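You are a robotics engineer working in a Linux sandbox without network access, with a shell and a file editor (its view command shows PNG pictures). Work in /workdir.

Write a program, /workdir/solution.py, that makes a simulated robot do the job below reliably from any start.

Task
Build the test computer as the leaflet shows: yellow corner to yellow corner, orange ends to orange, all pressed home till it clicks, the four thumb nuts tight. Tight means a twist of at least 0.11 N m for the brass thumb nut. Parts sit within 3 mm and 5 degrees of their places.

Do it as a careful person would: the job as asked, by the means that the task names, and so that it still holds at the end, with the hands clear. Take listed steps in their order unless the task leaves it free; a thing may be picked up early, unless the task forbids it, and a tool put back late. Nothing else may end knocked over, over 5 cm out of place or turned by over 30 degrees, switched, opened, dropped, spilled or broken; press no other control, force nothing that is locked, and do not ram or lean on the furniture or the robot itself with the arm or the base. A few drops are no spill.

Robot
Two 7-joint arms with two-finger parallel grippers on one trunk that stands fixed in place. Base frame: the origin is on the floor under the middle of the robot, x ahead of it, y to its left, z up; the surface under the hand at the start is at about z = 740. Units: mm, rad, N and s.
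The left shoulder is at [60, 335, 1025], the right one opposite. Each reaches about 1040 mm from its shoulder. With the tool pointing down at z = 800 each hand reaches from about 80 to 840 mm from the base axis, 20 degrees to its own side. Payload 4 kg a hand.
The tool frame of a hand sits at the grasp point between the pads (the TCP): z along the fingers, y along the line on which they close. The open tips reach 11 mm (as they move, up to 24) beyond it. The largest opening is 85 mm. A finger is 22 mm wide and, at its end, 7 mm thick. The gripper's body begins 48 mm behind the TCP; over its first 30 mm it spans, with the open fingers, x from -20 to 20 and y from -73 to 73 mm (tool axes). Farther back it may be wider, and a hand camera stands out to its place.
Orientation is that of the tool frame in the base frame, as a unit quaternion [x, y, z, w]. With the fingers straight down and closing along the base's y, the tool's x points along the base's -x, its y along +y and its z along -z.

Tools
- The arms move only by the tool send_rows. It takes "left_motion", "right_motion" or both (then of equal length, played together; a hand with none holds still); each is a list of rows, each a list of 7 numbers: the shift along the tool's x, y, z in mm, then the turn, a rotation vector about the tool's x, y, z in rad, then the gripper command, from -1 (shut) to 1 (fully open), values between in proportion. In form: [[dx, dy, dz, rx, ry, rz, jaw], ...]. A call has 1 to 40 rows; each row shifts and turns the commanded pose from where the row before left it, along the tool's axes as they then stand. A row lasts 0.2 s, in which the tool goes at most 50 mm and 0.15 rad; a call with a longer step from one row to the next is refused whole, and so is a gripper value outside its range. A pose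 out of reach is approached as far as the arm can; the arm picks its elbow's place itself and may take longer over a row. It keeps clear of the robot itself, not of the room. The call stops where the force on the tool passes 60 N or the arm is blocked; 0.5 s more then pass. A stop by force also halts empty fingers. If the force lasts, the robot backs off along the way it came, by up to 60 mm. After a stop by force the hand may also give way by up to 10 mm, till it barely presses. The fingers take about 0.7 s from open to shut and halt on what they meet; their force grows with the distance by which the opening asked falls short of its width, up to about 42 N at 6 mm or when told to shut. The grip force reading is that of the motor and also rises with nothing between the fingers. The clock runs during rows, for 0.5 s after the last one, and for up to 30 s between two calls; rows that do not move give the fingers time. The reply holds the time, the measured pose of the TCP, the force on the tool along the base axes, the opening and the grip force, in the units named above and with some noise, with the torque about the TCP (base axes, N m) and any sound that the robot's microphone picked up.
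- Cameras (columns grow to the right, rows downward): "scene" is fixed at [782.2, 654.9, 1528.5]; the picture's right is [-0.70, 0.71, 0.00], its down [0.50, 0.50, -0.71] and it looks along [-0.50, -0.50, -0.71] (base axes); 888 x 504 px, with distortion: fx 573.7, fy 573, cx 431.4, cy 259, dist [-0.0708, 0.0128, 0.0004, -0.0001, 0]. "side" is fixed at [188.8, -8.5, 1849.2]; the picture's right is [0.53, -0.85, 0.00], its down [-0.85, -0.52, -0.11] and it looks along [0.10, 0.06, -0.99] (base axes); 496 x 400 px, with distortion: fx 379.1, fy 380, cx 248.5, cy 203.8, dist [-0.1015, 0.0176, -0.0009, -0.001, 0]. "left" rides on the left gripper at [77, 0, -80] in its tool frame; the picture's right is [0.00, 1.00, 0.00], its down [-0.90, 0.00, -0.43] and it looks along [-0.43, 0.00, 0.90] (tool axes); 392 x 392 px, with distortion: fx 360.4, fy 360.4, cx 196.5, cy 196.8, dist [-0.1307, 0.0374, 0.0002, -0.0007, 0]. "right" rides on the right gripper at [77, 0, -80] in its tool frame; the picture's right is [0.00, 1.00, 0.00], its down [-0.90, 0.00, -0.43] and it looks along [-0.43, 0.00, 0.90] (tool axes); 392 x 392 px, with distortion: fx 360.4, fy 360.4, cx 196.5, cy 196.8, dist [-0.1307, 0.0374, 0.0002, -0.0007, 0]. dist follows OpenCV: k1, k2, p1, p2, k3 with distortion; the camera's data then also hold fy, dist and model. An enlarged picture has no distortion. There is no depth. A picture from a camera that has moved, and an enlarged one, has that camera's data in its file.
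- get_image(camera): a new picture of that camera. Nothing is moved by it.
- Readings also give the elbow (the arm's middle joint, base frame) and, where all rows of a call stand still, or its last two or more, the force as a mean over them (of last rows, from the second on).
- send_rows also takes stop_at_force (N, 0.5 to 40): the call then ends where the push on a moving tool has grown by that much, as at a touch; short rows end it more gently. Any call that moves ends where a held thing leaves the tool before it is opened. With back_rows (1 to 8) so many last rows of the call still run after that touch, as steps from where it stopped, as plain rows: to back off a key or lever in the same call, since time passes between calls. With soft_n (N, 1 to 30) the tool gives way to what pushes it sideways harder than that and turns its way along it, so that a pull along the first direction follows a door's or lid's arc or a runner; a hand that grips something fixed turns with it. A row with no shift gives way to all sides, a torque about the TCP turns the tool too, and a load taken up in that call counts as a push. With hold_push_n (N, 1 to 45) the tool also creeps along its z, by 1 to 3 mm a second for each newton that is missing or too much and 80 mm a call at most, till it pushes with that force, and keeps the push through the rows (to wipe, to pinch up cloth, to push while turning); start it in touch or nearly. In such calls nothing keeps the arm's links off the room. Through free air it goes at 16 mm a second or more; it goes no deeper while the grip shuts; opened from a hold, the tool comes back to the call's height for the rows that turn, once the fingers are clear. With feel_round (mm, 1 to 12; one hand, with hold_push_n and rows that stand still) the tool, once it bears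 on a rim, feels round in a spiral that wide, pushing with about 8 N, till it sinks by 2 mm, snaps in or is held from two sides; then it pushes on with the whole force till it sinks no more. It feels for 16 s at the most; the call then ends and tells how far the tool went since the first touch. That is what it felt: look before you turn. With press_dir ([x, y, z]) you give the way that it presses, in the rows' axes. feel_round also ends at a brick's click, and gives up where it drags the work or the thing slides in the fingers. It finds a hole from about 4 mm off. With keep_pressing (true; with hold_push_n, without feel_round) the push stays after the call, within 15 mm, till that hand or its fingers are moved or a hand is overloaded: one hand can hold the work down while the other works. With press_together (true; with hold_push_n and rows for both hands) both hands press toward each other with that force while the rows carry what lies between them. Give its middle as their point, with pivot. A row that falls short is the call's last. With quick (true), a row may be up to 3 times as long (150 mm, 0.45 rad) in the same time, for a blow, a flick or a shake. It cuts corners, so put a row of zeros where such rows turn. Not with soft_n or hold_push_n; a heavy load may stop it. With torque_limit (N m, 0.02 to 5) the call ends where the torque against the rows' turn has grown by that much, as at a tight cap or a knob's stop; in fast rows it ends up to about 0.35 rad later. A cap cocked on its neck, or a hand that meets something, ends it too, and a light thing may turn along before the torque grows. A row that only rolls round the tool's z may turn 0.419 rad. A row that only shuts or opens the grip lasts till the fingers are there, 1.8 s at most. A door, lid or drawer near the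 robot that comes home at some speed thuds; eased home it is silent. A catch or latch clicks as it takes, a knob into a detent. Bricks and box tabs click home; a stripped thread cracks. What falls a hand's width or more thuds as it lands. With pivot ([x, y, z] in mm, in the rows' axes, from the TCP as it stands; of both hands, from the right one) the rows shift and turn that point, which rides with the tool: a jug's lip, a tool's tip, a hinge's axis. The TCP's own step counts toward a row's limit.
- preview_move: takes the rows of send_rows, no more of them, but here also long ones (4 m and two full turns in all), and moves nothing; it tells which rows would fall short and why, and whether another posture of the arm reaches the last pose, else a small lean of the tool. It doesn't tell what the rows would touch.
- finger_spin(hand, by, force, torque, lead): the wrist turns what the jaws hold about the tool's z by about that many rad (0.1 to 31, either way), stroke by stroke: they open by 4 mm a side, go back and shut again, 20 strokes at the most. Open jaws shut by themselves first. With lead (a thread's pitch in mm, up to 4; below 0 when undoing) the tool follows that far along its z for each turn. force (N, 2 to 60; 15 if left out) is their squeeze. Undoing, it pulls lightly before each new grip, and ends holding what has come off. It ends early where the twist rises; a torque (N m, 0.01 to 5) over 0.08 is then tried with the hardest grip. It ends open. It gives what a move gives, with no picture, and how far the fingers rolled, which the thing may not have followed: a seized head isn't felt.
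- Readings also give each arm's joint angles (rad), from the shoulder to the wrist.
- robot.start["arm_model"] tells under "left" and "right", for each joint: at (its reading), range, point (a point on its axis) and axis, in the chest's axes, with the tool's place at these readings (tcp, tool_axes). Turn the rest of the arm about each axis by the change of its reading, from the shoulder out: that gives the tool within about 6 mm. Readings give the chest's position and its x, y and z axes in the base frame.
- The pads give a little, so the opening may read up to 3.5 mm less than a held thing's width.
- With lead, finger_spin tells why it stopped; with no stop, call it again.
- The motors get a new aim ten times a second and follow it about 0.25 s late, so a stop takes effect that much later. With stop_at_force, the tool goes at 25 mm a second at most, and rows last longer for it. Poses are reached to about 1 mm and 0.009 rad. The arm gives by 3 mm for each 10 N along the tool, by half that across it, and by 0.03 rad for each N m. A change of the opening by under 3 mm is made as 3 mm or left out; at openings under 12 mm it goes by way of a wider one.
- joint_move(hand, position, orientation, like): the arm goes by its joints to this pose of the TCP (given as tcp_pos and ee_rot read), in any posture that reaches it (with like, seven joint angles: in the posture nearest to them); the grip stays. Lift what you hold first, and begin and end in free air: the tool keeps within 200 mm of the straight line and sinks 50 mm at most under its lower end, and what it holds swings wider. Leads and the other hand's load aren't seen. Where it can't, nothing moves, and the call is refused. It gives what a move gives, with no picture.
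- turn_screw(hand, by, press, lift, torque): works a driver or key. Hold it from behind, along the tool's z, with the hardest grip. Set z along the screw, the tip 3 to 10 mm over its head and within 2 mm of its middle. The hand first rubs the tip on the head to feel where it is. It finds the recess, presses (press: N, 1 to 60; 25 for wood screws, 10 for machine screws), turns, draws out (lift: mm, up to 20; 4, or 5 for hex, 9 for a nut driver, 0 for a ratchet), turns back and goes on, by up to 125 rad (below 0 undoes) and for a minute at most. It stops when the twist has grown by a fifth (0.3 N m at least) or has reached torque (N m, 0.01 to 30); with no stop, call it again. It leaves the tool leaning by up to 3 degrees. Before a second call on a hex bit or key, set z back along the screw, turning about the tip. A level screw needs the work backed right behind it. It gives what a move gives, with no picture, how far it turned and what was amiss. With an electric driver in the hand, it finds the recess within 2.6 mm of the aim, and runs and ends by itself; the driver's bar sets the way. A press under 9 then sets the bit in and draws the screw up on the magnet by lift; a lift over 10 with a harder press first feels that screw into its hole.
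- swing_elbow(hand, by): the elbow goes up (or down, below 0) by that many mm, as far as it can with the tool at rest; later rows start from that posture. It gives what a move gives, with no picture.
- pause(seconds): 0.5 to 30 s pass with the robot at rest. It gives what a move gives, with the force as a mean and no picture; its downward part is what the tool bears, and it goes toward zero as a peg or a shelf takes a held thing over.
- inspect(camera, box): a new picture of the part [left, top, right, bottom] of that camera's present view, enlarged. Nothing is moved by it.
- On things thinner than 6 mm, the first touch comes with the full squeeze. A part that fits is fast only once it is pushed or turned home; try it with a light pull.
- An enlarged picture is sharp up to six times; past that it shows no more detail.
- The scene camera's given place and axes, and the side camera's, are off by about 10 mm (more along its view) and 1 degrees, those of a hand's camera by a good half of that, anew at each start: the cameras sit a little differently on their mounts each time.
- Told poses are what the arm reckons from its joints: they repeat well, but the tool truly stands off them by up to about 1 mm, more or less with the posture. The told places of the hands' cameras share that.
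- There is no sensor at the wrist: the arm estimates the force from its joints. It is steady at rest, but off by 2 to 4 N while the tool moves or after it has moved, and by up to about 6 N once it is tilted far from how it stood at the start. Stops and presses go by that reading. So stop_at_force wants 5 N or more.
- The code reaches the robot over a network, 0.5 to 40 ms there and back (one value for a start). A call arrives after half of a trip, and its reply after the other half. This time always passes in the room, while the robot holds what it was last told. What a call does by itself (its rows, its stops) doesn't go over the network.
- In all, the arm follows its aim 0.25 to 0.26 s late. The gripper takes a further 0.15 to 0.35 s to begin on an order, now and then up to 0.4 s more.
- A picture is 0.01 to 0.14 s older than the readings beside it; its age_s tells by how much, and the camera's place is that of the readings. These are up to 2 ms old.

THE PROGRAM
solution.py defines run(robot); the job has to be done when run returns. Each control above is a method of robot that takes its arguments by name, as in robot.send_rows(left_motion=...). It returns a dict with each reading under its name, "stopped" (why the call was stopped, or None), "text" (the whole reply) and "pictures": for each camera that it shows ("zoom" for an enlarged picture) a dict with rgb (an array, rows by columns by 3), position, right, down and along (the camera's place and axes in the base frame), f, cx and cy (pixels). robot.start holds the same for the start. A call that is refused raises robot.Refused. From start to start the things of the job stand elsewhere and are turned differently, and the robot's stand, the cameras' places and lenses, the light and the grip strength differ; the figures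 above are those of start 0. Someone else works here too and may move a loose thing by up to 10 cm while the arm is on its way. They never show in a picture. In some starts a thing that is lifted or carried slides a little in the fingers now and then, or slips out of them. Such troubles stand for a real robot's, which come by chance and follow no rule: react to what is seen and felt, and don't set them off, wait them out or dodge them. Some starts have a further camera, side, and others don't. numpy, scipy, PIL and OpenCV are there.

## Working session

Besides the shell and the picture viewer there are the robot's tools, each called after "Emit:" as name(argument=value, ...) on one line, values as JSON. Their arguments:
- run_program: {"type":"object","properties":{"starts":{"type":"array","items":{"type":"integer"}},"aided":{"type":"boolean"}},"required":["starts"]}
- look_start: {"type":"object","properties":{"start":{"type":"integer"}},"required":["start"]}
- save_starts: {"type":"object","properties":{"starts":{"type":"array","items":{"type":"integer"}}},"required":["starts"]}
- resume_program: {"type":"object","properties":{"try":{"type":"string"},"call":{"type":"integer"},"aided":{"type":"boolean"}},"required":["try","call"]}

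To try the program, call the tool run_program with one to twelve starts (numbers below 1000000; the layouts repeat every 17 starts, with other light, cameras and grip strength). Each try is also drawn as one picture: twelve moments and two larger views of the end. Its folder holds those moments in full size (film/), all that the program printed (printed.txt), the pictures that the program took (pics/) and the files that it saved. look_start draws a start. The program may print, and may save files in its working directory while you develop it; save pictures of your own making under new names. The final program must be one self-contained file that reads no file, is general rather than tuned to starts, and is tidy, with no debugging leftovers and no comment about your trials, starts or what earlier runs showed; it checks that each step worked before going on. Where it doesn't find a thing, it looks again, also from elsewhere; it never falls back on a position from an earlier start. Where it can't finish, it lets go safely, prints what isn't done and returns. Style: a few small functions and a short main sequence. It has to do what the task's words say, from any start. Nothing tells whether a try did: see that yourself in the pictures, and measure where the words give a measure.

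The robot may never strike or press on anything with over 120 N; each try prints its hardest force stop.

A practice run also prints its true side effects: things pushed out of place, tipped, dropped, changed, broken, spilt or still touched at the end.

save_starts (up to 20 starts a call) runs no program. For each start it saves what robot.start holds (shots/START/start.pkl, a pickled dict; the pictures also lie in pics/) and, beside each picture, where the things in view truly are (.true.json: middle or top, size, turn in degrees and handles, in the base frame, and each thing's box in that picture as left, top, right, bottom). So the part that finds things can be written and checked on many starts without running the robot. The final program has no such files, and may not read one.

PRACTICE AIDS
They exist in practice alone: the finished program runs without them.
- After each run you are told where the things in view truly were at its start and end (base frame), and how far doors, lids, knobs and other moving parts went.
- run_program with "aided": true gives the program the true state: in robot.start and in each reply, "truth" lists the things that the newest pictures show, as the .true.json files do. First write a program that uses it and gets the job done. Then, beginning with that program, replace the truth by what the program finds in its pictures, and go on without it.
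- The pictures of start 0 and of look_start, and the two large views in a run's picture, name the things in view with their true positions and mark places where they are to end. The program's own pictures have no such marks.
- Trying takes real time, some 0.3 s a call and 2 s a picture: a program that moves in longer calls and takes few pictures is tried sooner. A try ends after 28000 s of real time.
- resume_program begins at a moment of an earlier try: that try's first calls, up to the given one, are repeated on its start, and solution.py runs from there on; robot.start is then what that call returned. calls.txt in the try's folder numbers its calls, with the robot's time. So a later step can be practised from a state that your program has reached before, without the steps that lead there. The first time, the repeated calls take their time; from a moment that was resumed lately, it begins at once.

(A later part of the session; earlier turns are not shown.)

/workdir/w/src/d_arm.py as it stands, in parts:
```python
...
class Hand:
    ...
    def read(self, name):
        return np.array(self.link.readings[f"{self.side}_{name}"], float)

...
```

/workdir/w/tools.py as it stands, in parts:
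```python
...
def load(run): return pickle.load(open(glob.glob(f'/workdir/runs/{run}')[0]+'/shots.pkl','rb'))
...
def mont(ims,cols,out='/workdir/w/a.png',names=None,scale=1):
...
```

View /workdir/w/a.png

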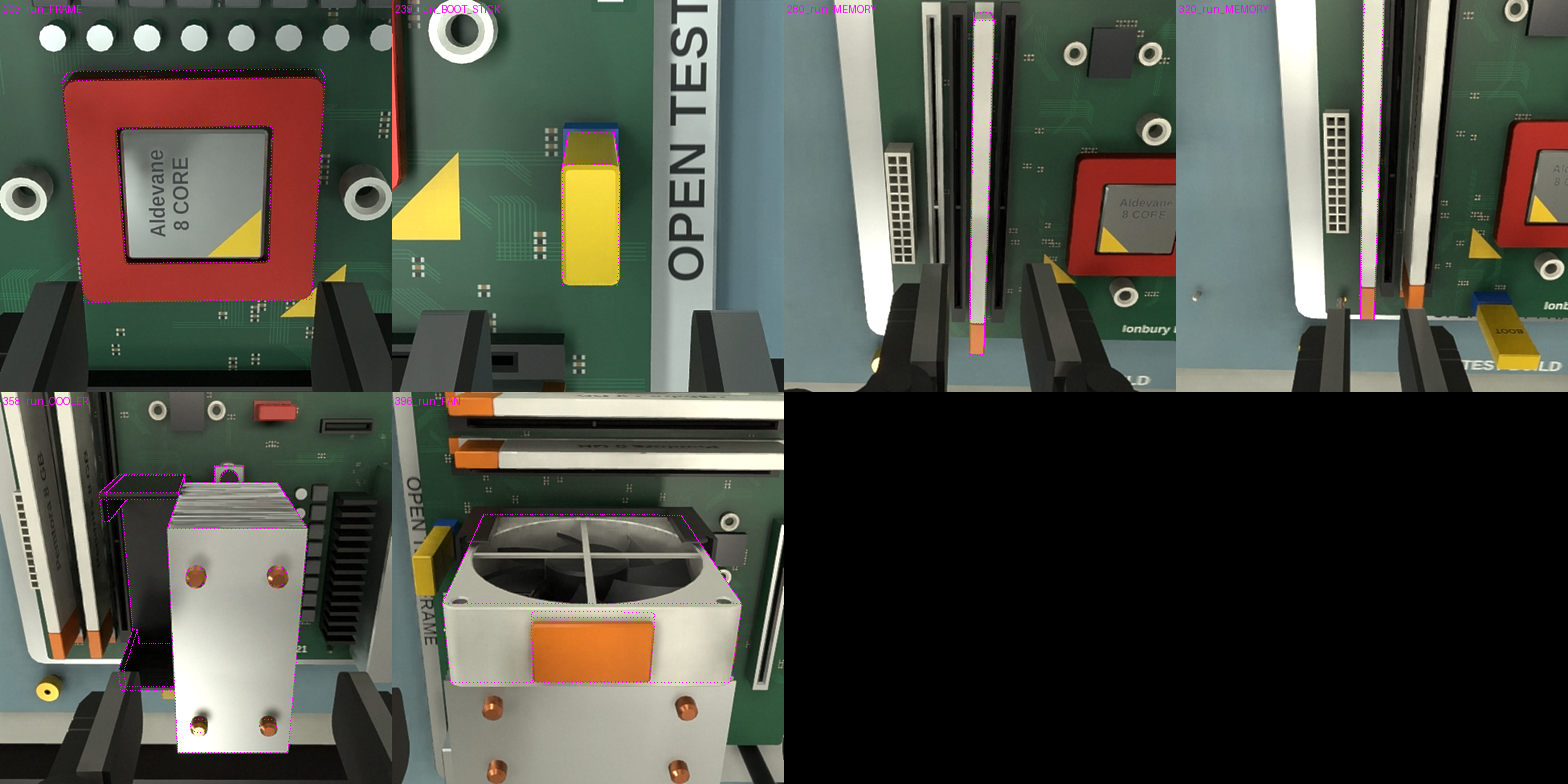

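```bash
cd /workdir; cat w/src/d_arm.py w/src/e_bench.py
```

```text
# ---------------------------------------------------------------- one arm with its gripper and camera

class Linkage:
    """The kinematics of one arm, in the base frame."""

    def __init__(self, start, side):
        model, chest = start["arm_model"][side], np.array(start["chest position"])
        self.zero, self.limits = np.array(model["at"]), np.array(model["range"])
        self.points, self.axes = np.array(model["point"]) + chest, unit(np.array(model["axis"]))
        self.tool = shift(*(chest + model["tcp"]))
        self.tool[:3, :3] = np.array(model["tool_axes"]).T
        self.shoulder = self.points[1]

    def forward(self, q):
        """The tool's pose, and a point and the direction of each joint's axis."""
        turns = Rotation.from_rotvec(self.axes * (q - self.zero)[:, None]).as_matrix()
        R, t, points, axes = np.eye(3), np.zeros(3), np.zeros((7, 3)), np.zeros((7, 3))
        for i in range(7):
            points[i], axes[i] = R @ self.points[i] + t, R @ self.axes[i]
            R = R @ turns[i]
            t = points[i] - R @ self.points[i]
        T = shift(*t)
        T[:3, :3] = R
        return T @ self.tool, points, axes

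    def solve(self, T):
        """Joint angles with the elbow up that reach T well inside their ranges, or None."""
        wrist = carry(T, (0, 0, -310)) - self.shoulder
        length = np.linalg.norm(wrist)
        if not 255 < length < 722:
            return None
        bend = np.arccos((length ** 2 - 421 ** 2 - 314 ** 2) / (2 * 421 * 314))
        lean = np.arccos(wrist[2] / length) - np.arcsin(314 * np.sin(bend) / length)
        q = np.array([np.arctan2(wrist[1], wrist[0]) * self.axes[0, 2], lean, 0, bend, 0, np.pi - lean - bend, 0])
        for _ in range(25):
            now, points, axes = self.forward(q)
            error = np.r_[(T[:3, 3] - now[:3, 3]) / 300, untwist(T @ inv(now))[3:]]
            if np.abs(error).max() < 1e-3:
                q = (q + np.pi) % (2 * np.pi) - np.pi
                if q[5] < 0:
                    q[4:] = (q[4:] * (1, -1, 1) + (2 * np.pi, np.pi, 2 * np.pi)) % (2 * np.pi) - np.pi
                room = np.minimum(q - self.limits[:, 0], self.limits[:, 1] - q)
                return q if np.all(room > (0.3, 0.2, 0, 0.04, 0.3, 0.1, 0.25)) and q[5] > 0.3 else None
            J = np.delete(np.c_[np.cross(axes, now[:3, 3] - points) / 300, axes], 2, axis=0)
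            step = np.linalg.solve(J @ J.T + 1e-3 * np.eye(6), J @ error)
            q += np.insert(step / max(1, np.abs(step).max()), 2, 0)
        return None

    def limbs(self, q):
        """The upper arm and the forearm as boxes."""
        _, points, axes = self.forward(q)
        rows = []
        for A, B, hinge in ((points[1], points[3], axes[1]), (points[3], points[5], axes[3])):
            along = unit(B - A)
            across = unit(np.cross(along, hinge))
            rows.append(np.r_[(A + B) / 2, 48, 68, np.linalg.norm(B - A) / 2 + 45, across, np.cross(along, across), along])
        return np.array(rows)

    def raised(self, T, height):
        """The pose that much higher, drawn in as far as the arm's length asks."""
        wrist = carry(T, (0, 0, -310)) + (0, 0, height) - self.shoulder
        excess = np.linalg.norm(wrist[:2]) - np.sqrt(max(715 ** 2 - wrist[2] ** 2, 0))
        return shift(*-unit(wrist[:2]) * np.clip(excess, 0, height), height) @ T

    def sweep(self, A, qa, B, qb):
        """Tool poses with their joint angles from A to B, along a straight line in joint angles."""
        fine = [self.forward(qa + (qb - qa) * s)[0] for s in np.linspace(0, 1, 9)]
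        n = int(max(max(d / 45, a / 7.8) for d, a in map(apart, fine, fine[1:])) * 8) + 1
        first, last = untwist(inv(fine[0]) @ A), untwist(inv(fine[-1]) @ B)
        return [(self.forward(qa + (qb - qa) * s)[0] @ twist(first + (last - first) * s), qa + (qb - qa) * s) for s in np.linspace(0, 1, n + 1)[1:]]


MOUNT = shift(77, 0, -80) @ turn("y", -25.45) @ turn("z", 90)


class Link:
    """The robot with its latest readings."""

    def __init__(self, robot):
        self.robot, self.readings, self.clicks = robot, robot.start, 0

    def act(self, control, **arguments):
        try:
            self.readings = getattr(self.robot, control)(**arguments)
        except self.robot.Refused as refusal:
            raise Trouble(f"{control} was refused: {refusal}")
        self.clicks += len(re.findall("snap|click", str(self.readings.get("heard"))))
        return self.readings


class Hand:
    def __init__(self, link, side):
        self.link, self.side = link, side
        self.arm = Linkage(link.readings, side)
        self.lens = link.readings["pictures"][side]
        self.mount, self.opening = MOUNT, 85.0
        self.part = self.grip = self.held = None

    def read(self, name):
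        return np.array(self.link.readings[f"{self.side}_{name}"], float)

    def tool(self):
        T = shift(*self.read("tcp_pos"))
        T[:3, :3] = Rotation.from_quat(self.read("ee_rot")).as_matrix()
        return T

    def send(self, steps, **options):
        rows = [[*map(float, step), self.opening / 42.5 - 1] for step in steps]
        return self.link.act("send_rows", **{f"{self.side}_motion": rows}, **options)

    def follow(self, poses, stride=48, rest=1, **options):
        """Move through the poses; gives the last reply."""
        poses, steps = [self.tool(), *poses], []
        for A, B in zip(poses, poses[1:]):
            v = untwist(inv(A) @ B)
            n = int(np.ceil(max(np.linalg.norm(v[:3]) / stride, np.linalg.norm(v[3:]) / 0.145) - 1e-4))
            steps += [np.r_[v[:3] / n @ twist(v * i / n)[:3, :3], v[3:] / n] for i in range(n)]
        steps += [np.zeros(6)] * max(rest, not steps)
        for i in range(0, len(steps), 40):
            reply = self.send(steps[i:i + 40], **options)
            if reply["stopped"]:
                break
        return reply

    def settle(self, T):
        """Go to T in a straight line and take out what is left of the error."""
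        for _ in range(3):
            self.follow([T], stride=12)
            distance, angle = apart(self.tool(), T)
            if distance < 0.35 and angle < 0.3:
                break

    def feel(self, T, force, stride=1.2):
        """Creep toward T till the push has grown by force; tells whether it did."""
        return bool(self.follow([T], stride, rest=0, stop_at_force=force)["stopped"])

    def resting_place(self):
        return self.arm.forward(np.array([-0.4, 0.05, 0, 1.65, 0, 1.44, np.clip(self.read("joint angles")[6], -2.5, 2.5)]))[0]

    def cross(self, poses):
        """Follow a long way in stages, raising the elbow wherever it has sunk."""
        for stage in np.array_split(poses, len(poses) // 22 + 1) if poses else ():
            if len(poses) > 6 and abs(self.read("joint angles")[2]) > 0.5:
                self.link.act("swing_elbow", hand=self.side, by=300)
            if self.follow(stage)["stopped"]:
                return

    def load(self, with_part=True):
        """The solids that ride with the tool, with their poses in its frame."""
        width = round(float(self.read("width")))
        return [(fingers(width, width), np.eye(4)), (WRIST, np.eye(4))] + ([(self.part.solid, self.held)] if self.part and with_part else [])

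    def boxes(self):
        return np.vstack([self.arm.limbs(self.read("joint angles")), *(solid.at(self.tool() @ T) for solid, T in self.load())])

    def set_jaws(self, opening):
        if opening != self.opening:
            self.opening = float(opening)
            self.send([np.zeros(6)])

    def look(self, point, radius, screens=()):
        """An enlarged picture of a ball round the point."""
        ray = carry(inv(self.tool() @ self.mount), point)
        flat, (k1, k2) = ray[:2] / ray[2], self.lens["dist"][:2]
        square = min(flat @ flat, 1.0)
        centre = self.lens["f"] * flat * (1 + k1 * square + k2 * square ** 2) + (self.lens["cx"], self.lens["cy"])
        size = np.array(self.lens["rgb"].shape[1::-1])
        half = np.clip(self.lens["f"] * radius / ray[2], 32, size.min() / 2)
        centre = np.clip(centre, half, size - half)
        window = [int(round(v)) for v in (*(centre - half), *(centre + half))]
        picture = self.link.robot.inspect(camera=self.side, box=window)["pictures"]["zoom"]
        T = shift(*self.read("tcp_pos"))
        T[:3, :3] = Rotation.from_matrix(np.c_[picture["right"], picture["down"], picture["along"]] @ MOUNT[:3, :3].T).as_matrix()
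        view = View(picture, T @ self.mount, screens)
        view.tool = T
        return view


def viewpoint(point, distance, bearing, slant):
    """The tool pose from which the camera sees the point, looking toward bearing at slant degrees from plumb."""
    return shift(*point) @ turn("z", bearing) @ turn("y", -slant) @ DOWN @ turn("z", 90) @ shift(z=-distance) @ inv(MOUNT)


# ---------------------------------------------------------------- the bench and the ways across it

class Bench:
    """What is known so far: the frame of the seated board, the parts and the hands."""

    def __init__(self, robot):
        self.link = Link(robot)
        self.hands = [Hand(self.link, side) for side in ("left", "right")]
        self.parts, self.frame = kit_parts(), None
        self.board = self.parts[0]

    def other(self, hand):
        return self.hands[hand is self.hands[0]]

    def things(self, *without):
        """Solids with their poses: the furnishings and the parts that lie or sit somewhere."""
        known = [(TRUNK, np.eye(4))] + [(p.solid, p.pose) for p in self.parts if p.pose is not None and p not in without]
        if self.frame is None:
            return known + [(UNSEEN, np.eye(4))]
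        return known + [(s, self.frame) for s in (PLATE, HOLDERS, FLOORING, FURNITURE)] + [(LEAFLET, self.frame @ LEAFLET_PLACE)]

    def obstacles(self, *without):
        return np.vstack([solid.at(T) for solid, T in self.things(*without)])

    def goal(self, part, degrees=0):
        return (self.board.pose if self.board.seated else self.frame) @ part.seat @ turn("z", degrees)

    def screens(self, hand, point, radius, *without):
        """The pieces of known things that may hide a ball round the point from the hand's camera."""
        eye, near = (hand.tool() @ hand.mount)[:3, 3], []
        carried = [(solid, h.tool() @ T) for h in self.hands for solid, T in h.load(h.part not in without)]
        for solid, T in self.things(*without) + carried:
            start, end = carry(inv(T), [eye, point])
            line = np.linspace(start, end, 12)[:, None]
            away = np.linalg.norm(np.maximum(np.abs(line - solid.pieces[:, :3]) - solid.pieces[:, 3:6], 0), axis=2)
            close = (away < np.linspace(10, radius + 10, 12)[:, None]).any(0)
            if close.any() and solid not in (FLOORING, FURNITURE, UNSEEN, WRIST, *without):
                near.append((Solid(solid.pieces[close]), T))
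        return near

    def look(self, hand, point, radius, *without):
        return hand.look(point, radius, self.screens(hand, point, radius * 1.4, *without))


def room(hand, T, obstacles, load, q=None, own=3):
    """The least gap round the load and the arm with the tool at T; below zero if out of reach."""
    gap = min(gaps(solid.at(T @ place), obstacles).min() - 6 * (solid is WRIST) for solid, place in load)
    if gap > -1:
        q = hand.arm.solve(T) if q is None else q
        gap = -99 if q is None else min(gap, gaps(hand.arm.limbs(q), obstacles[own:]).min() - 10)
    return gap


def line(A, B, step=15):
    v = untwist(inv(A) @ B)
    return [A @ twist(v * s) for s in np.linspace(0, 1, int(max(np.linalg.norm(v[:3]), 150 * np.linalg.norm(v[3:])) / step) + 2)[1:]]


def route(bench, hand, T):
    """Tool poses that lead to T, up and over whatever is in between; None if there is no such way."""
    start, load, q, obstacles = hand.tool(), hand.load(), hand.read("joint angles"), bench.obstacles()
    other = bench.other(hand).boxes()
    tight = [min(room(hand, P, obstacles, load, angles), 10) - 1 for P, angles in ((start, q), (T, None))]
    parted = min(room(hand, start, other, load, q, 0) - 1, 25)

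    def free(P, angles):
        need = min(25, *(gap + max(apart(P, end)[0] - 15, 0) / 8 for gap, end in zip(tight, (start, T))))
        return room(hand, P, obstacles, load, angles) > need and room(hand, P, other, load, angles, 0) > parted

    for level in min(start[2, 3], T[2, 3]) + np.arange(0, 360, 30):
        A, B = (hand.arm.raised(P, max(level - P[2, 3], 0)) for P in (start, T))
        qa, qb = q if level <= start[2, 3] else hand.arm.solve(A), hand.arm.solve(B)
        if qa is not None and qb is not None:
            across = hand.arm.sweep(A, qa, B, qb)
            if all(free(*step) for step in across + [(P, qa) for P in line(start, A)] + [(P, qb) for P in line(B, T)]):
                return [A, *(P for P, _ in across), T]
    return None


def travel(bench, hand, T):
    """Bring the tool to T through free air, with the other arm out of the way."""
    other = bench.other(hand)
    if hand.arm.solve(T) is None:
        raise Trouble(f"out of the {hand.side} arm's reach")
    for _ in range(3):
        way = route(bench, hand, T)
        if way is None:
            other.cross(route(bench, other, other.resting_place()) or [])
            way = route(bench, hand, T)
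        if way is None:
            raise Trouble(f"no free way for the {hand.side} arm")
        hand.cross(way)
        distance, angle = apart(hand.tool(), T)
        if distance < 3 and angle < 2:
            return
    raise Trouble(f"the {hand.side} arm did not arrive")
```

```bash
cd /workdir; cat w/src/f_find.py w/src/g_plan.py w/src/h_skills.py; cat w/off.py
```

```text
# ---------------------------------------------------------------- finding things

def calibrate(bench, hand):
    """Learn how the camera sits on the gripper from the look of its own open fingers."""
    hand.opening = 85
    hand.follow([])
    views = [hand.look(carry(hand.tool(), (4, side * 45, -6)), 26) for side in (-1, 1)]
    for view in views:
        view.pose = np.eye(4)
    found = [(inv(MOUNT) @ PAD_AXES, 0)]
    for depth, reach, cell in ((24, 12, 0.8), (4, 2, 0.4)):
        poses = [shift(z=d) @ found[0][0] for d in np.linspace(-depth, depth, 25)]
        found = search(OPEN_PADS, poses, views, (reach, reach, 0), cell, 3)
    T, score = max((fit(OPEN_PADS, T, views, 1, (10, 10, 10, 2, 2, 2), 0.001, 16) for T, _ in found), key=lambda r: r[1])
    hand.mount = PAD_AXES @ inv(T)
    return score


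def visit(bench, hand, point, distance, bearings, slants):
    """Take the camera to a viewpoint that it can reach, the nearest of those named first."""
    obstacles, load, q = bench.obstacles(), hand.load(), hand.read("joint angles")
    options = []
    for rank, slant in enumerate(slants):
        for bearing in bearings:
            T = viewpoint(point, distance, bearing, slant)
            angles = hand.arm.solve(T)
            if angles is not None:
                options.append((np.abs(angles - q).max() + rank, bearing, T, angles))
    for _, bearing, T, angles in sorted(options, key=lambda o: o[0]):
        if room(hand, T, obstacles, load, angles) > 12:
            travel(bench, hand, T)
            return bearing
    raise Trouble(f"no viewpoint for the {hand.side} camera")


def refit(bench, hand, solid, T, loose, reach=1.5, without=(), axes=np.eye(4), focus=None):
    """Look at a solid that is within reach mm of T; gives its fitted pose and the score of the fit."""
    point, radius = focus or (carry(T, solid.middle), solid.radius + reach + 3)
    view = bench.look(hand, point, radius, *without)
    if reach > 2:
        T = search(solid, [T], [view], (reach, reach, 0), max(reach / 8, 0.4), 1)[0][0]
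    return fit(solid, T, [view], min(reach, 2), loose, rounds=12, axes=axes)


# ---------------------------------------------------------------- choosing grips

def access(hand, pose, grip, obstacles):
    """The opening with which the hand can take or leave a part at that pose, and what the tightness costs."""
    T = pose @ grip.pose
    if room(hand, T, obstacles, [(fingers(grip.width, grip.width), np.eye(4)), (WRIST, np.eye(4))]) < 0.5:
        return None
    q = hand.arm.solve(T)
    if hand.arm.solve(shift(z=40) @ T) is None or hand.arm.solve(T @ shift(z=-40)) is None:
        return None
    best, hidden = None, min(gaps(SIGHT.at(T @ shift(z=-back) @ SIGHT_PLACE), obstacles)[0] for back in (5, 25)) < 0
    for play in (7, 4.5, 3, 2):
        opening = min(grip.width + 2 * play, 85)
        load = [(fingers(grip.width, opening), np.eye(4)), (WRIST, np.eye(4))]
        gap = min(room(hand, T @ shift(z=-back), obstacles, load, q) for back in (0, 20, 45))
        cost = 3 * hidden + 3 / max(gap, 0.01) + 12 / max(opening - grip.width, 0.1)
        if gap > 0.5 and (best is None or cost < best[1]):
            best = opening, cost
    return best


def slant(T):
    return np.degrees(np.arccos(np.clip(-T[2, 2], -1, 1)))


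def choose(bench, part, hands=None):
    obstacles, known, best = bench.obstacles(part), {}, (np.inf,)

    def reach(hand, pose, grip):
        key = hand.side, grip.width, *np.round(pose @ grip.pose, 2).ravel()
        if key not in known:
            known[key] = access(hand, pose, grip, obstacles)
        return known[key]

    options = [(grip.cost + (slant(part.pose @ grip.pose) / 40) ** 2 + (slant(goal @ grip.pose) / 20) ** 2, grip, degrees, goal)
               for grip in part.grips for degrees in part.turns for goal in [bench.goal(part, degrees)]]
    for cost, grip, degrees, goal in sorted(options, key=lambda o: o[0]):
        if cost + 2 > best[0] or cost > 30:
            break
        for hand in hands or bench.hands:
            take = reach(hand, part.pose, grip)
            leave = take and reach(hand, goal, grip)
            if leave:
                q = [hand.read("joint angles"), hand.arm.solve(part.pose @ grip.pose), hand.arm.solve(goal @ grip.pose)]
                total = cost + take[1] + leave[1] + np.abs(np.diff(q, axis=0)).max(1).sum() / 6
                if total < best[0]:
                    best = total, hand, grip, take[0], degrees, leave[0]
    return best


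# ---------------------------------------------------------------- taking, fitting and tightening

RESTING, FIXED = (5, 5, 0.05, 1, 1, 5), (1, 1, 0.1, 0.1, 0.1, 0.2)


def take(bench, hand, part, grip, opening):
    travel(bench, hand, part.pose @ grip.pose @ shift(z=-50))
    hand.set_jaws(opening)
    part.pose, score = refit(bench, hand, part.solid, part.pose, RESTING, 5, [part])
    T = part.pose @ grip.pose
    hand.settle(T @ shift(z=-grip.depth))
    if hand.feel(T, 9, 3):
        raise Trouble(f"the fingers met something at the {part.name}")
    hand.set_jaws(0)
    if not -4 < hand.read("width") - grip.width < 3:
        raise Trouble(f"the fingers missed the {part.name}")
    hand.part, hand.grip, hand.held, part.pose = part, grip, inv(grip.pose), None
    hand.held[[0, 2], 3] += (inv(hand.tool()) @ T)[[0, 2], 3]
    hand.follow([shift(z=part.travel + 4) @ T], stride=6, rest=0)
    hand.follow([shift(z=part.travel + 40) @ T], stride=24)


def check_hold(bench, hand):
    part, tool = hand.part, hand.tool()
    T, score = refit(bench, hand, part.solid, tool @ hand.held, (2, 0.5, 0.05, 1, 2, 0.5), 2, [part], tool)
    hand.held = inv(tool) @ T


def aim(bench, hand, degrees):
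    """Hover over the held part's place and find that place anew; gives the tool's pose for it."""
    part = hand.part
    travel(bench, hand, shift(z=part.travel + 18) @ bench.goal(part, degrees) @ inv(hand.held))
    hand.follow([])
    check_hold(bench, hand)
    goal = bench.goal(part, degrees)
    if part.solid is NUT:
        goal, score = refit(bench, hand, STUD, goal, (2, 2, 0.05, 0.1, 0.1, 0.1), 2.5, [bench.board, PLATE])
    elif part is not bench.board:
        bench.board.pose, score = refit(bench, hand, BOARD, bench.board.pose, FIXED, 1.5, [bench.board], focus=(goal[:3, 3], 60))
        goal = bench.goal(part, degrees)
    return goal @ inv(hand.held)


def let_go(bench, hand, opening):
    part, tool = hand.part, hand.tool()
    part.pose, hand.part = tool @ hand.held, None
    hand.set_jaws(opening)
    hand.follow([tool @ shift(z=-12)], stride=6, rest=0)
    hand.follow([tool @ shift(z=-50)], stride=20, rest=2)


def free_swing(hand, pose, obstacles):
    """The longest run of upright grips that the hand can roll through clockwise round a nut."""
    load = [(fingers(14, 24), np.eye(4)), (WRIST, np.eye(4))]
    poses = [pose @ turn("z", -a) @ shift(z=9.2 + tip_reach(16)) @ DOWN for a in range(0, 360, 8)]
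    free = [room(hand, T, obstacles, load) > 2 for T in poses]
    runs = [[T for _, T in run] for ok, run in itertools.groupby(zip(free * 2, poses * 2), key=lambda pair: pair[0]) if ok]
    return max(runs, key=len, default=[])[:30]


def run_down(hand, stroke, total):
    """Roll a nut on in strokes, with a grip so light that it slips once the nut bears."""
    n, rows = int(stroke / 0.41) + 1, []
    for opening, sign in ((13.5, 1), (24, -1)):
        rows += [[0, 0, 0, 0, 0, sign * stroke / n * (i > 0), opening / 42.5 - 1] for i in range(n + 1)]
    strokes, batch = int(total / stroke) + 1, 40 // len(rows)
    for done in range(0, strokes, batch):
        if hand.link.act("send_rows", **{f"{hand.side}_motion": rows * min(batch, strokes - done)})["stopped"]:
            raise Trouble("the hand was stopped while it turned a nut")


def tighten(bench, hand, nut):
    pose = shift(*nut.pose[:2, 3], bench.goal(nut)[2, 3])
    swing = free_swing(hand, pose, bench.obstacles(nut))
    travel(bench, hand, shift(z=30) @ swing[0])
    hand.set_jaws(24)
    nut.pose, score = refit(bench, hand, NUT, nut.pose, (2, 2, 0.05, 0.1, 0.1, 0.1), 3, [nut])
    start, stroke = shift(*(nut.pose - pose)[:2, 3]) @ swing[0], np.radians(8 * (len(swing) - 1))
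    for total in (44, 8, 8, 16):
        hand.settle(start)
        run_down(hand, stroke, total)
        hand.settle(start)
        stopped = bench.link.act("finger_spin", hand=hand.side, by=min(stroke, 1.2), force=20, torque=0.16, lead=0.7)["stopped"]
        hand.set_jaws(25)
        if stopped:
            break
    hand.follow([shift(z=30) @ hand.tool()], stride=15, rest=2)
exec(open('/workdir/w/tools.py').read())
class Fake:
    class Refused(Exception): pass
    def __init__(self,s): self.start=pickle.load(open(f'/workdir/shots/{s}/start.pkl','rb'))
def offset(s): return np.array({0:(0,0),3:(0,0),11:(0,0),4:(0,-150),5:(0,-150),6:(0,-150),15:(0,-150),16:(0,-200),9:(150,-350),12:(150,-450)}.get(s%17,(0,-100))+(0,))
def demo(s):
    b=Bench(Fake(s)); b.frame=shift(*(np.array((398.2,117.1,778.2))+offset(s)))
    for p in b.parts:
        if p.home is not None: p.pose=b.frame@p.home
    b.board.pose=b.frame@shift(59.8,267.9,-11.6)
    return b
def setq(b,h,q,w=85):
    T=h.arm.forward(np.array(q))[0]; r=dict(b.link.readings); r[h.side+'_joint angles']=list(q); r[h.side+'_tcp_pos']=T[:3,3]; r[h.side+'_ee_rot']=Rotation.from_matrix(T[:3,:3]).as_quat(); r[h.side+'_width']=w; b.link.readings=r
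```

```bash
cd /workdir; cat w/tools.py | head -70; python3 - <<'E'
exec(open('/workdir/w/tools.py').read())
for r in sorted(os.listdir('/workdir/runs')):
    if r[:3] in ('009','010'):
        S=load(r); print(r,len(S),list(S)[:80])
E
```

```text
import glob,pickle,sys,os,re,time
import numpy as np
for _f in sorted(glob.glob('/workdir/w/src/[a-y]_*.py')): exec(compile(open(_f).read(),_f,'exec'))
from PIL import Image,ImageDraw
from scipy.optimize import least_squares
np.set_printoptions(precision=2,suppress=True,linewidth=200)
def load(run): return pickle.load(open(glob.glob(f'/workdir/runs/{run}')[0]+'/shots.pkl','rb'))
def mkview(p,mount=None,screens=()):
    v=View(p,p['tool']@(p['mount'] if mount is None else mount),screens); v.tool=p['tool']; return v
def mont(ims,cols,out='/workdir/w/a.png',names=None,scale=1):
    w=max(i.shape[1] for i in ims);h=max(i.shape[0] for i in ims)
    W=Image.new('RGB',(w*cols,h*((len(ims)+cols-1)//cols)))
    for k,i in enumerate(ims):
        im=Image.fromarray(np.ascontiguousarray(i))
        if names: ImageDraw.Draw(im).text((3,3),names[k],fill=(255,0,255))
        W.paste(im,((k%cols)*w,(k//cols)*h))
    if scale!=1: W=W.resize((int(W.width*scale),int(W.height*scale)),Image.LANCZOS)
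    W.save(out)
def overlay(v,things,k=1,gain=1):
    im=cv2.resize(np.clip(v.rgb.astype(float)*gain,0,255).astype(np.uint8),None,fx=k,fy=k,interpolation=cv2.INTER_CUBIC)
    for j,(s,T) in enumerate(things):
        for u in v.trace(s,T,v.visible_edges(s,T))[1]:
            x,y=np.round((u+.5)*k-.5).astype(int); im[y:y+1+(k>1),x:x+1+(k>1)]=[(255,0,255),(0,255,0),(0,255,255)][j%3]
    return im
def ortho(views,T,ar,br,res,tick=10,gain=1):
    "plane z=0 of frame T; image columns = frame x (ar), rows = frame y (br)"
    a=np.arange(*ar,res);b=np.arange(*br,res);A,B=np.meshgrid(a,b);P=carry(T,np.stack([A,B,A*0],-1))
    im=np.zeros(A.shape+(3,),np.uint8);best=np.full(A.shape,-1e9)
    for v in views:
        u=v.project(P);q=np.where(v.inside(u,1),-np.abs(u-v.size/2).max(-1),-2e9);m=q>best
        im[m]=sample(np.clip(v.rgb*float(gain),0,255).astype(np.uint8),u)[m];best=np.maximum(best,q)
    im=Image.fromarray(im);d=ImageDraw.Draw(im)
    xs=np.arange(np.ceil(ar[0]/tick)*tick,ar[1],tick);ys=np.arange(np.ceil(br[0]/tick)*tick,br[1],tick)
    for x in xs:
        d.text(((x-ar[0])/res-6,1),'%g'%x,fill=(255,255,0))
        for y in ys: d.rectangle([(x-ar[0])/res,(y-br[0])/res]*2,fill=(255,0,255)); d.point([((x-ar[0])/res+i,(y-br[0])/res+j) for i,j in((1,0),(-1,0),(0,1),(0,-1))],fill=(255,0,255))
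    for y in ys: d.text((1,(y-br[0])/res-5),'%g'%y,fill=(255,255,0))
    return np.array(im)
def refine(solid,groups,fixed=(),reaches=(1.5,1,.7,.5,.4,.3,.25,.2,.2),sig=1.0,freeT=True,sigT=(3,.02),flat=True):
    """groups: list of [T, views]; refine piece params (lo/hi faces) and per-group poses. returns solid, sd"""
    P=solid.drawn.copy();n=len(P);npc=len(solid.pieces);P0=P.copy()
    # params per piece: centre(3), half(3)
    for reach in reaches:
        s=Solid(P[:npc],P[npc:],solid.spacing)
        N=6*n+6*len(groups);H=np.zeros((N,N));g=np.zeros(N)
        for gi,(T,views) in enumerate(groups):
            for v in views:
                rows=v.visible_edges(s,T)
                if len(rows)<3: continue
                pts,px,nr=v.trace(s,T,rows);pc=s.drawn[rows[:,0].astype(int)]
                rows=rows.copy();rows[:,1:4]=(carry(inv(T),pts)-pc[:,:3])/np.maximum(pc[:,3:6],1e-6)
                ray=carry(inv(v.pose),pts);sc=v.f/ray[:,2].mean();win=max(reach*sc,1.5)
                miss,d=v.nearest_edges(px,nr,win)
                pull=np.c_[nr,-(nr*ray[:,:2]).sum(1)/ray[:,2]]*v.f/ray[:,2:]@v.pose[:3,:3].T@T[:3,:3]
                J=np.zeros((len(pts),N));k=rows[:,0].astype(int);ar=np.arange(len(pts))
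                for a in range(3):
                    J[ar,6*k+a]=pull[:,a]
                    J[ar,6*k+3+np.where((P[k,6]>0)&(a==1),0,a)]+=pull[:,a]*rows[:,1+a]
                J[:,6*n+6*gi:6*n+6*gi+6]=np.c_[pull,np.cross(carry(inv(T),pts),pull)]
                w=d**2/(1+(2*miss/win)**2)**2/win**2
                H+=J.T@(J*w[:,None]);g+=J.T@(w*miss)
        pr=np.full((n,6),sig**-2.)
        for k in fixed:
            if isinstance(k,tuple): pr[k[0],list(k[1:])]=1e8
            else: pr[k]=1e8
        pr[:,3:][P0[:,3:6]==0]=1e8;pr[P0[:,6]>0,4]=1e8
        pt=np.tile(np.repeat(np.array(sigT)**-2.,3),len(groups))*(1 if freeT else 1e9)
        H+=np.diag(np.r_[pr.ravel(),pt]);dP=(P-P0)[:,:6];dP[P0[:,6]>0,4]=0;g[:6*n]-=(pr*dP).ravel()
        x=np.linalg.solve(H,g)
        P[:,:6]+=x[:6*n].reshape(n,6);P[:,3:6]=np.where(P0[:,3:6]==0,0,np.abs(P[:,3:6]));r=P[:,6]>0;P[r,4]=P[r,3]
009_start0 113 ['fingleft_85_-1', 'fingleft_85_1', 'fingleft_60_-1', 'fingleft_60_1', 'fingleft_30_-1', 'fingleft_30_1', 'fingright_85_-1', 'fingright_85_1', 'fingright_60_-1', 'fingright_60_1', 'fingright_30_-1', 'fingright_30_1', 'beepermodule_110_48_0', 'bootstick_110_48_0', 'chipsetheatsink_110_48_0', 'processor_110_48_0', 'securitymodule_110_48_0', 'socketframe_110_48_0', 'wirelessmodule_110_48_0', 'beepermodule_160_35_0', 'bootstick_160_35_0', 'chipsetheatsink_160_35_0', 'processor_160_35_0', 'securitymodule_160_35_0', 'socketframe_160_35_0', 'wirelessmodule_160_35_0', 'beepermodule_205_35_0', 'bootstick_205_35_0', 'chipsetheatsink_205_35_0', 'processor_205_35_0', 'securitymodule_205_35_0', 'socketframe_205_35_0', 'beepermodule_255_48_0', 'bootstick_255_48_0', 'chipsetheatsink_255_48_0', 'processor_255_48_0', 'securitymodule_255_48_0', 'socketframe_255_48_0', 'beepermodule_300_48_0', 'bootstick_300_48_0',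 'chipsetheatsink_300_48_0', 'processor_300_48_0', 'securitymodule_300_48_0', 'socketframe_300_48_0', 'beepermodule_345_48_0', 'bootstick_345_48_0', 'chipsetheatsink_345_48_0', 'processor_345_48_0', 'securitymodule_345_48_0', 'socketframe_345_48_0', 'coolerfan_60_48_0', 'towercooler_60_48_0', 'whitememorymodule_60_48_0', 'whitememorymoduleB_60_48_0', 'videocard_60_48_0', 'videocardA_60_48_0', 'videocardB_60_48_0', 'memA_60_48_0', 'memB_60_48_0', 'coolerfan_110_48_0', 'towercooler_110_48_0', 'whitememorymodule_110_48_0', 'whitememorymoduleB_110_48_0', 'videocard_110_48_0', 'videocardA_110_48_0', 'videocardB_110_48_0', 'memA_110_48_0', 'memB_110_48_0', 'coolerfan_160_15_0', 'towercooler_160_15_0', 'whitememorymodule_160_15_0', 'whitememorymoduleB_160_15_0', 'videocard_160_15_0', 'videocardA_160_15_0', 'videocardB_160_15_0', 'memA_160_15_0', 'memB_160_15_0', 'coolerfan_205_15_0', 'towercooler_205_15_0', 'whitememorymodule_205_15_0']
009_start13 125 ['fingleft_85_-1', 'fingleft_85_1', 'fingleft_60_-1', 'fingleft_60_1', 'fingleft_30_-1', 'fingleft_30_1', 'fingright_85_-1', 'fingright_85_1', 'fingright_60_-1', 'fingright_60_1', 'fingright_30_-1', 'fingright_30_1', 'beepermodule_60_35_0', 'bootstick_60_35_0', 'chipsetheatsink_60_35_0', 'processor_60_35_0', 'securitymodule_60_35_0', 'socketframe_60_35_0', 'beepermodule_110_35_0', 'bootstick_110_35_0', 'chipsetheatsink_110_35_0', 'processor_110_35_0', 'securitymodule_110_35_0', 'socketframe_110_35_0', 'wirelessmodule_110_35_0', 'beepermodule_160_35_0', 'bootstick_160_35_0', 'chipsetheatsink_160_35_0', 'processor_160_35_0', 'securitymodule_160_35_0', 'socketframe_160_35_0', 'wirelessmodule_160_35_0', 'beepermodule_205_35_0', 'bootstick_205_35_0', 'chipsetheatsink_205_35_0', 'processor_205_35_0', 'securitymodule_205_35_0', 'socketframe_205_35_0',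 'wirelessmodule_205_35_0', 'beepermodule_255_48_0', 'bootstick_255_48_0', 'chipsetheatsink_255_48_0', 'processor_255_48_0', 'securitymodule_255_48_0', 'socketframe_255_48_0', 'wirelessmodule_255_48_0', 'beepermodule_300_48_0', 'bootstick_300_48_0', 'chipsetheatsink_300_48_0', 'processor_300_48_0', 'securitymodule_300_48_0', 'socketframe_300_48_0', 'wirelessmodule_300_48_0', 'coolerfan_15_48_0', 'towercooler_15_48_0', 'whitememorymodule_15_48_0', 'whitememorymoduleB_15_48_0', 'videocard_15_48_0', 'videocardA_15_48_0', 'videocardB_15_48_0', 'memA_15_48_0', 'memB_15_48_0', 'coolerfan_60_35_0', 'towercooler_60_35_0', 'whitememorymodule_60_35_0', 'whitememorymoduleB_60_35_0', 'videocard_60_35_0', 'videocardA_60_35_0', 'videocardB_60_35_0', 'memA_60_35_0', 'memB_60_35_0', 'coolerfan_110_35_0', 'towercooler_110_35_0', 'whitememorymodule_110_35_0', 'whitememorymoduleB_110_35_0', 'videocard_110_35_0', 'videocardA_110_35_0', 'videocardB_110_35_0', 'memA_110_35_0', 'memB_110_35_0']
009_start16 98 ['fingleft_85_-1', 'fingleft_85_1', 'fingleft_60_-1', 'fingleft_60_1', 'fingleft_30_-1', 'fingleft_30_1', 'fingright_85_-1', 'fingright_85_1', 'fingright_60_-1', 'fingright_60_1', 'fingright_30_-1', 'fingright_30_1', 'mbL_20_0_0', 'mbL_20_0_1', 'mbL_20_0_2', 'mbL_20_0_3', 'mbL_60_50_0', 'mbL_60_50_1', 'mbL_60_50_2', 'mbL_60_50_3', 'mbL_120_0_0', 'mbL_120_0_1', 'mbL_120_0_2', 'mbL_120_0_3', 'mbL_150_25_0', 'mbL_150_25_1', 'mbL_150_25_2', 'mbL_150_25_3', 'mbL_240_0_0', 'mbL_240_0_1', 'mbL_240_0_2', 'mbL_240_0_3', 'mbL_290_50_0', 'mbL_290_50_1', 'mbL_290_50_2', 'mbL_290_50_3', 'mbL_320_25_0', 'mbL_320_25_1', 'mbL_320_25_2', 'mbL_320_25_3', 'plL_290_40_0', 'plL_290_40_1', 'plL_290_40_2', 'plL_290_40_3', 'plL_290_40_4', 'plL_290_40_5', 'plL_200_0_0', 'plL_200_0_1', 'plL_200_0_2', 'plL_200_0_3',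 'plL_200_0_4', 'plL_200_0_5', 'plL_20_30_0', 'plL_20_30_1', 'plL_20_30_2', 'plL_20_30_3', 'plL_20_30_4', 'plL_20_30_5', 'mbR_60_50_0', 'mbR_60_50_1', 'mbR_60_50_2', 'mbR_60_50_3', 'mbR_150_25_0', 'mbR_150_25_1', 'mbR_150_25_2', 'mbR_150_25_3', 'mbR_240_0_0', 'mbR_240_0_1', 'mbR_240_0_2', 'mbR_240_0_3', 'mbR_320_25_0', 'mbR_320_25_1', 'mbR_320_25_2', 'mbR_320_25_3', 'plR_290_40_0', 'plR_290_40_1', 'plR_290_40_2', 'plR_290_40_3', 'plR_290_40_4', 'plR_290_40_5']
009_start33 98 ['fingleft_85_-1', 'fingleft_85_1', 'fingleft_60_-1', 'fingleft_60_1', 'fingleft_30_-1', 'fingleft_30_1', 'fingright_85_-1', 'fingright_85_1', 'fingright_60_-1', 'fingright_60_1', 'fingright_30_-1', 'fingright_30_1', 'mbL_20_0_0', 'mbL_20_0_1', 'mbL_20_0_2', 'mbL_20_0_3', 'mbL_60_50_0', 'mbL_60_50_1', 'mbL_60_50_2', 'mbL_60_50_3', 'mbL_120_0_0', 'mbL_120_0_1', 'mbL_120_0_2', 'mbL_120_0_3', 'mbL_150_25_0', 'mbL_150_25_1', 'mbL_150_25_2', 'mbL_150_25_3', 'mbL_240_0_0', 'mbL_240_0_1', 'mbL_240_0_2', 'mbL_240_0_3', 'mbL_290_50_0', 'mbL_290_50_1', 'mbL_290_50_2', 'mbL_290_50_3', 'mbL_320_25_0', 'mbL_320_25_1', 'mbL_320_25_2', 'mbL_320_25_3', 'plL_290_40_0', 'plL_290_40_1', 'plL_290_40_2', 'plL_290_40_3', 'plL_290_40_4', 'plL_290_40_5', 'plL_200_0_0', 'plL_200_0_1', 'plL_200_0_2', 'plL_200_0_3', 'plL_200_0_4', 'plL_200_0_5', 'plL_20_30_0', 'plL_20_30_1', 'plL_20_30_2', 'plL_20_30_3', 'plL_20_30_4', 'plL_20_30_5', 'mbR_60_50_0', 'mbR_60_50_1', 'mbR_60_50_2', 'mbR_60_50_3', 'mbR_150_25_0', 'mbR_150_25_1', 'mbR_150_25_2', 'mbR_150_25_3', 'mbR_240_0_0', 'mbR_240_0_1', 'mbR_240_0_2', 'mbR_240_0_3', 'mbR_320_25_0', 'mbR_320_25_1', 'mbR_320_25_2', 'mbR_320_25_3', 'plR_290_40_0', 'plR_290_40_1', 'plR_290_40_2', 'plR_290_40_3', 'plR_290_40_4', 'plR_290_40_5']
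009_start50 98 ['fingleft_85_-1', 'fingleft_85_1', 'fingleft_60_-1', 'fingleft_60_1', 'fingleft_30_-1', 'fingleft_30_1', 'fingright_85_-1', 'fingright_85_1', 'fingright_60_-1', 'fingright_60_1', 'fingright_30_-1', 'fingright_30_1', 'mbL_20_0_0', 'mbL_20_0_1', 'mbL_20_0_2', 'mbL_20_0_3', 'mbL_60_50_0', 'mbL_60_50_1', 'mbL_60_50_2', 'mbL_60_50_3', 'mbL_120_0_0', 'mbL_120_0_1', 'mbL_120_0_2', 'mbL_120_0_3', 'mbL_150_25_0', 'mbL_150_25_1', 'mbL_150_25_2', 'mbL_150_25_3', 'mbL_240_0_0', 'mbL_240_0_1', 'mbL_240_0_2', 'mbL_240_0_3', 'mbL_290_50_0', 'mbL_290_50_1', 'mbL_290_50_2', 'mbL_290_50_3', 'mbL_320_25_0', 'mbL_320_25_1', 'mbL_320_25_2', 'mbL_320_25_3', 'plL_290_40_0', 'plL_290_40_1', 'plL_290_40_2', 'plL_290_40_3', 'plL_290_40_4', 'plL_290_40_5', 'plL_200_0_0', 'plL_200_0_1', 'plL_200_0_2', 'plL_200_0_3', 'plL_200_0_4', 'plL_200_0_5', 'plL_20_30_0', 'plL_20_30_1', 'plL_20_30_2', 'plL_20_30_3', 'plL_20_30_4', 'plL_20_30_5', 'mbR_60_50_0', 'mbR_60_50_1', 'mbR_60_50_2', 'mbR_60_50_3', 'mbR_150_25_0', 'mbR_150_25_1', 'mbR_150_25_2', 'mbR_150_25_3', 'mbR_240_0_0', 'mbR_240_0_1', 'mbR_240_0_2', 'mbR_240_0_3', 'mbR_320_25_0', 'mbR_320_25_1', 'mbR_320_25_2', 'mbR_320_25_3', 'plR_290_40_0', 'plR_290_40_1', 'plR_290_40_2', 'plR_290_40_3', 'plR_290_40_4', 'plR_290_40_5']
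010_start1 7 ['fingright_85_-1', 'fingright_85_1', 'all_15_45_0', 'all_100_35_0', 'all_200_10_0', 'all_270_45_0', 'all_330_45_0']
010_start15 7 ['fingright_85_-1', 'fingright_85_1', 'all_15_45_0', 'all_100_35_0', 'all_200_10_0', 'all_270_45_0', 'all_330_45_0']
010_start2 7 ['fingright_85_-1', 'fingright_85_1', 'all_15_45_0', 'all_100_35_0', 'all_200_10_0', 'all_270_45_0', 'all_330_45_0']
010_start4 7 ['fingright_85_-1', 'fingright_85_1', 'all_15_45_0', 'all_100_35_0', 'all_200_10_0', 'all_270_45_0', 'all_330_45_0']
```

```bash
cd /workdir; python3 - <<'E'
exec(open('/workdir/w/tools.py').read())
ims=[];nm=[]
for r in ('009_start13','009_start0'):
    S=load(r)
    for pre in ('wirelessmodule','beepermodule'):
        for k in S:
            if k.startswith(pre): ims.append(np.clip(S[k]['rgb']*1.25,0,255).astype(np.uint8)); nm.append(r[4:]+' '+k)
mont(ims,5,names=nm,scale=0.85)
E
```

```text
(no output)
```

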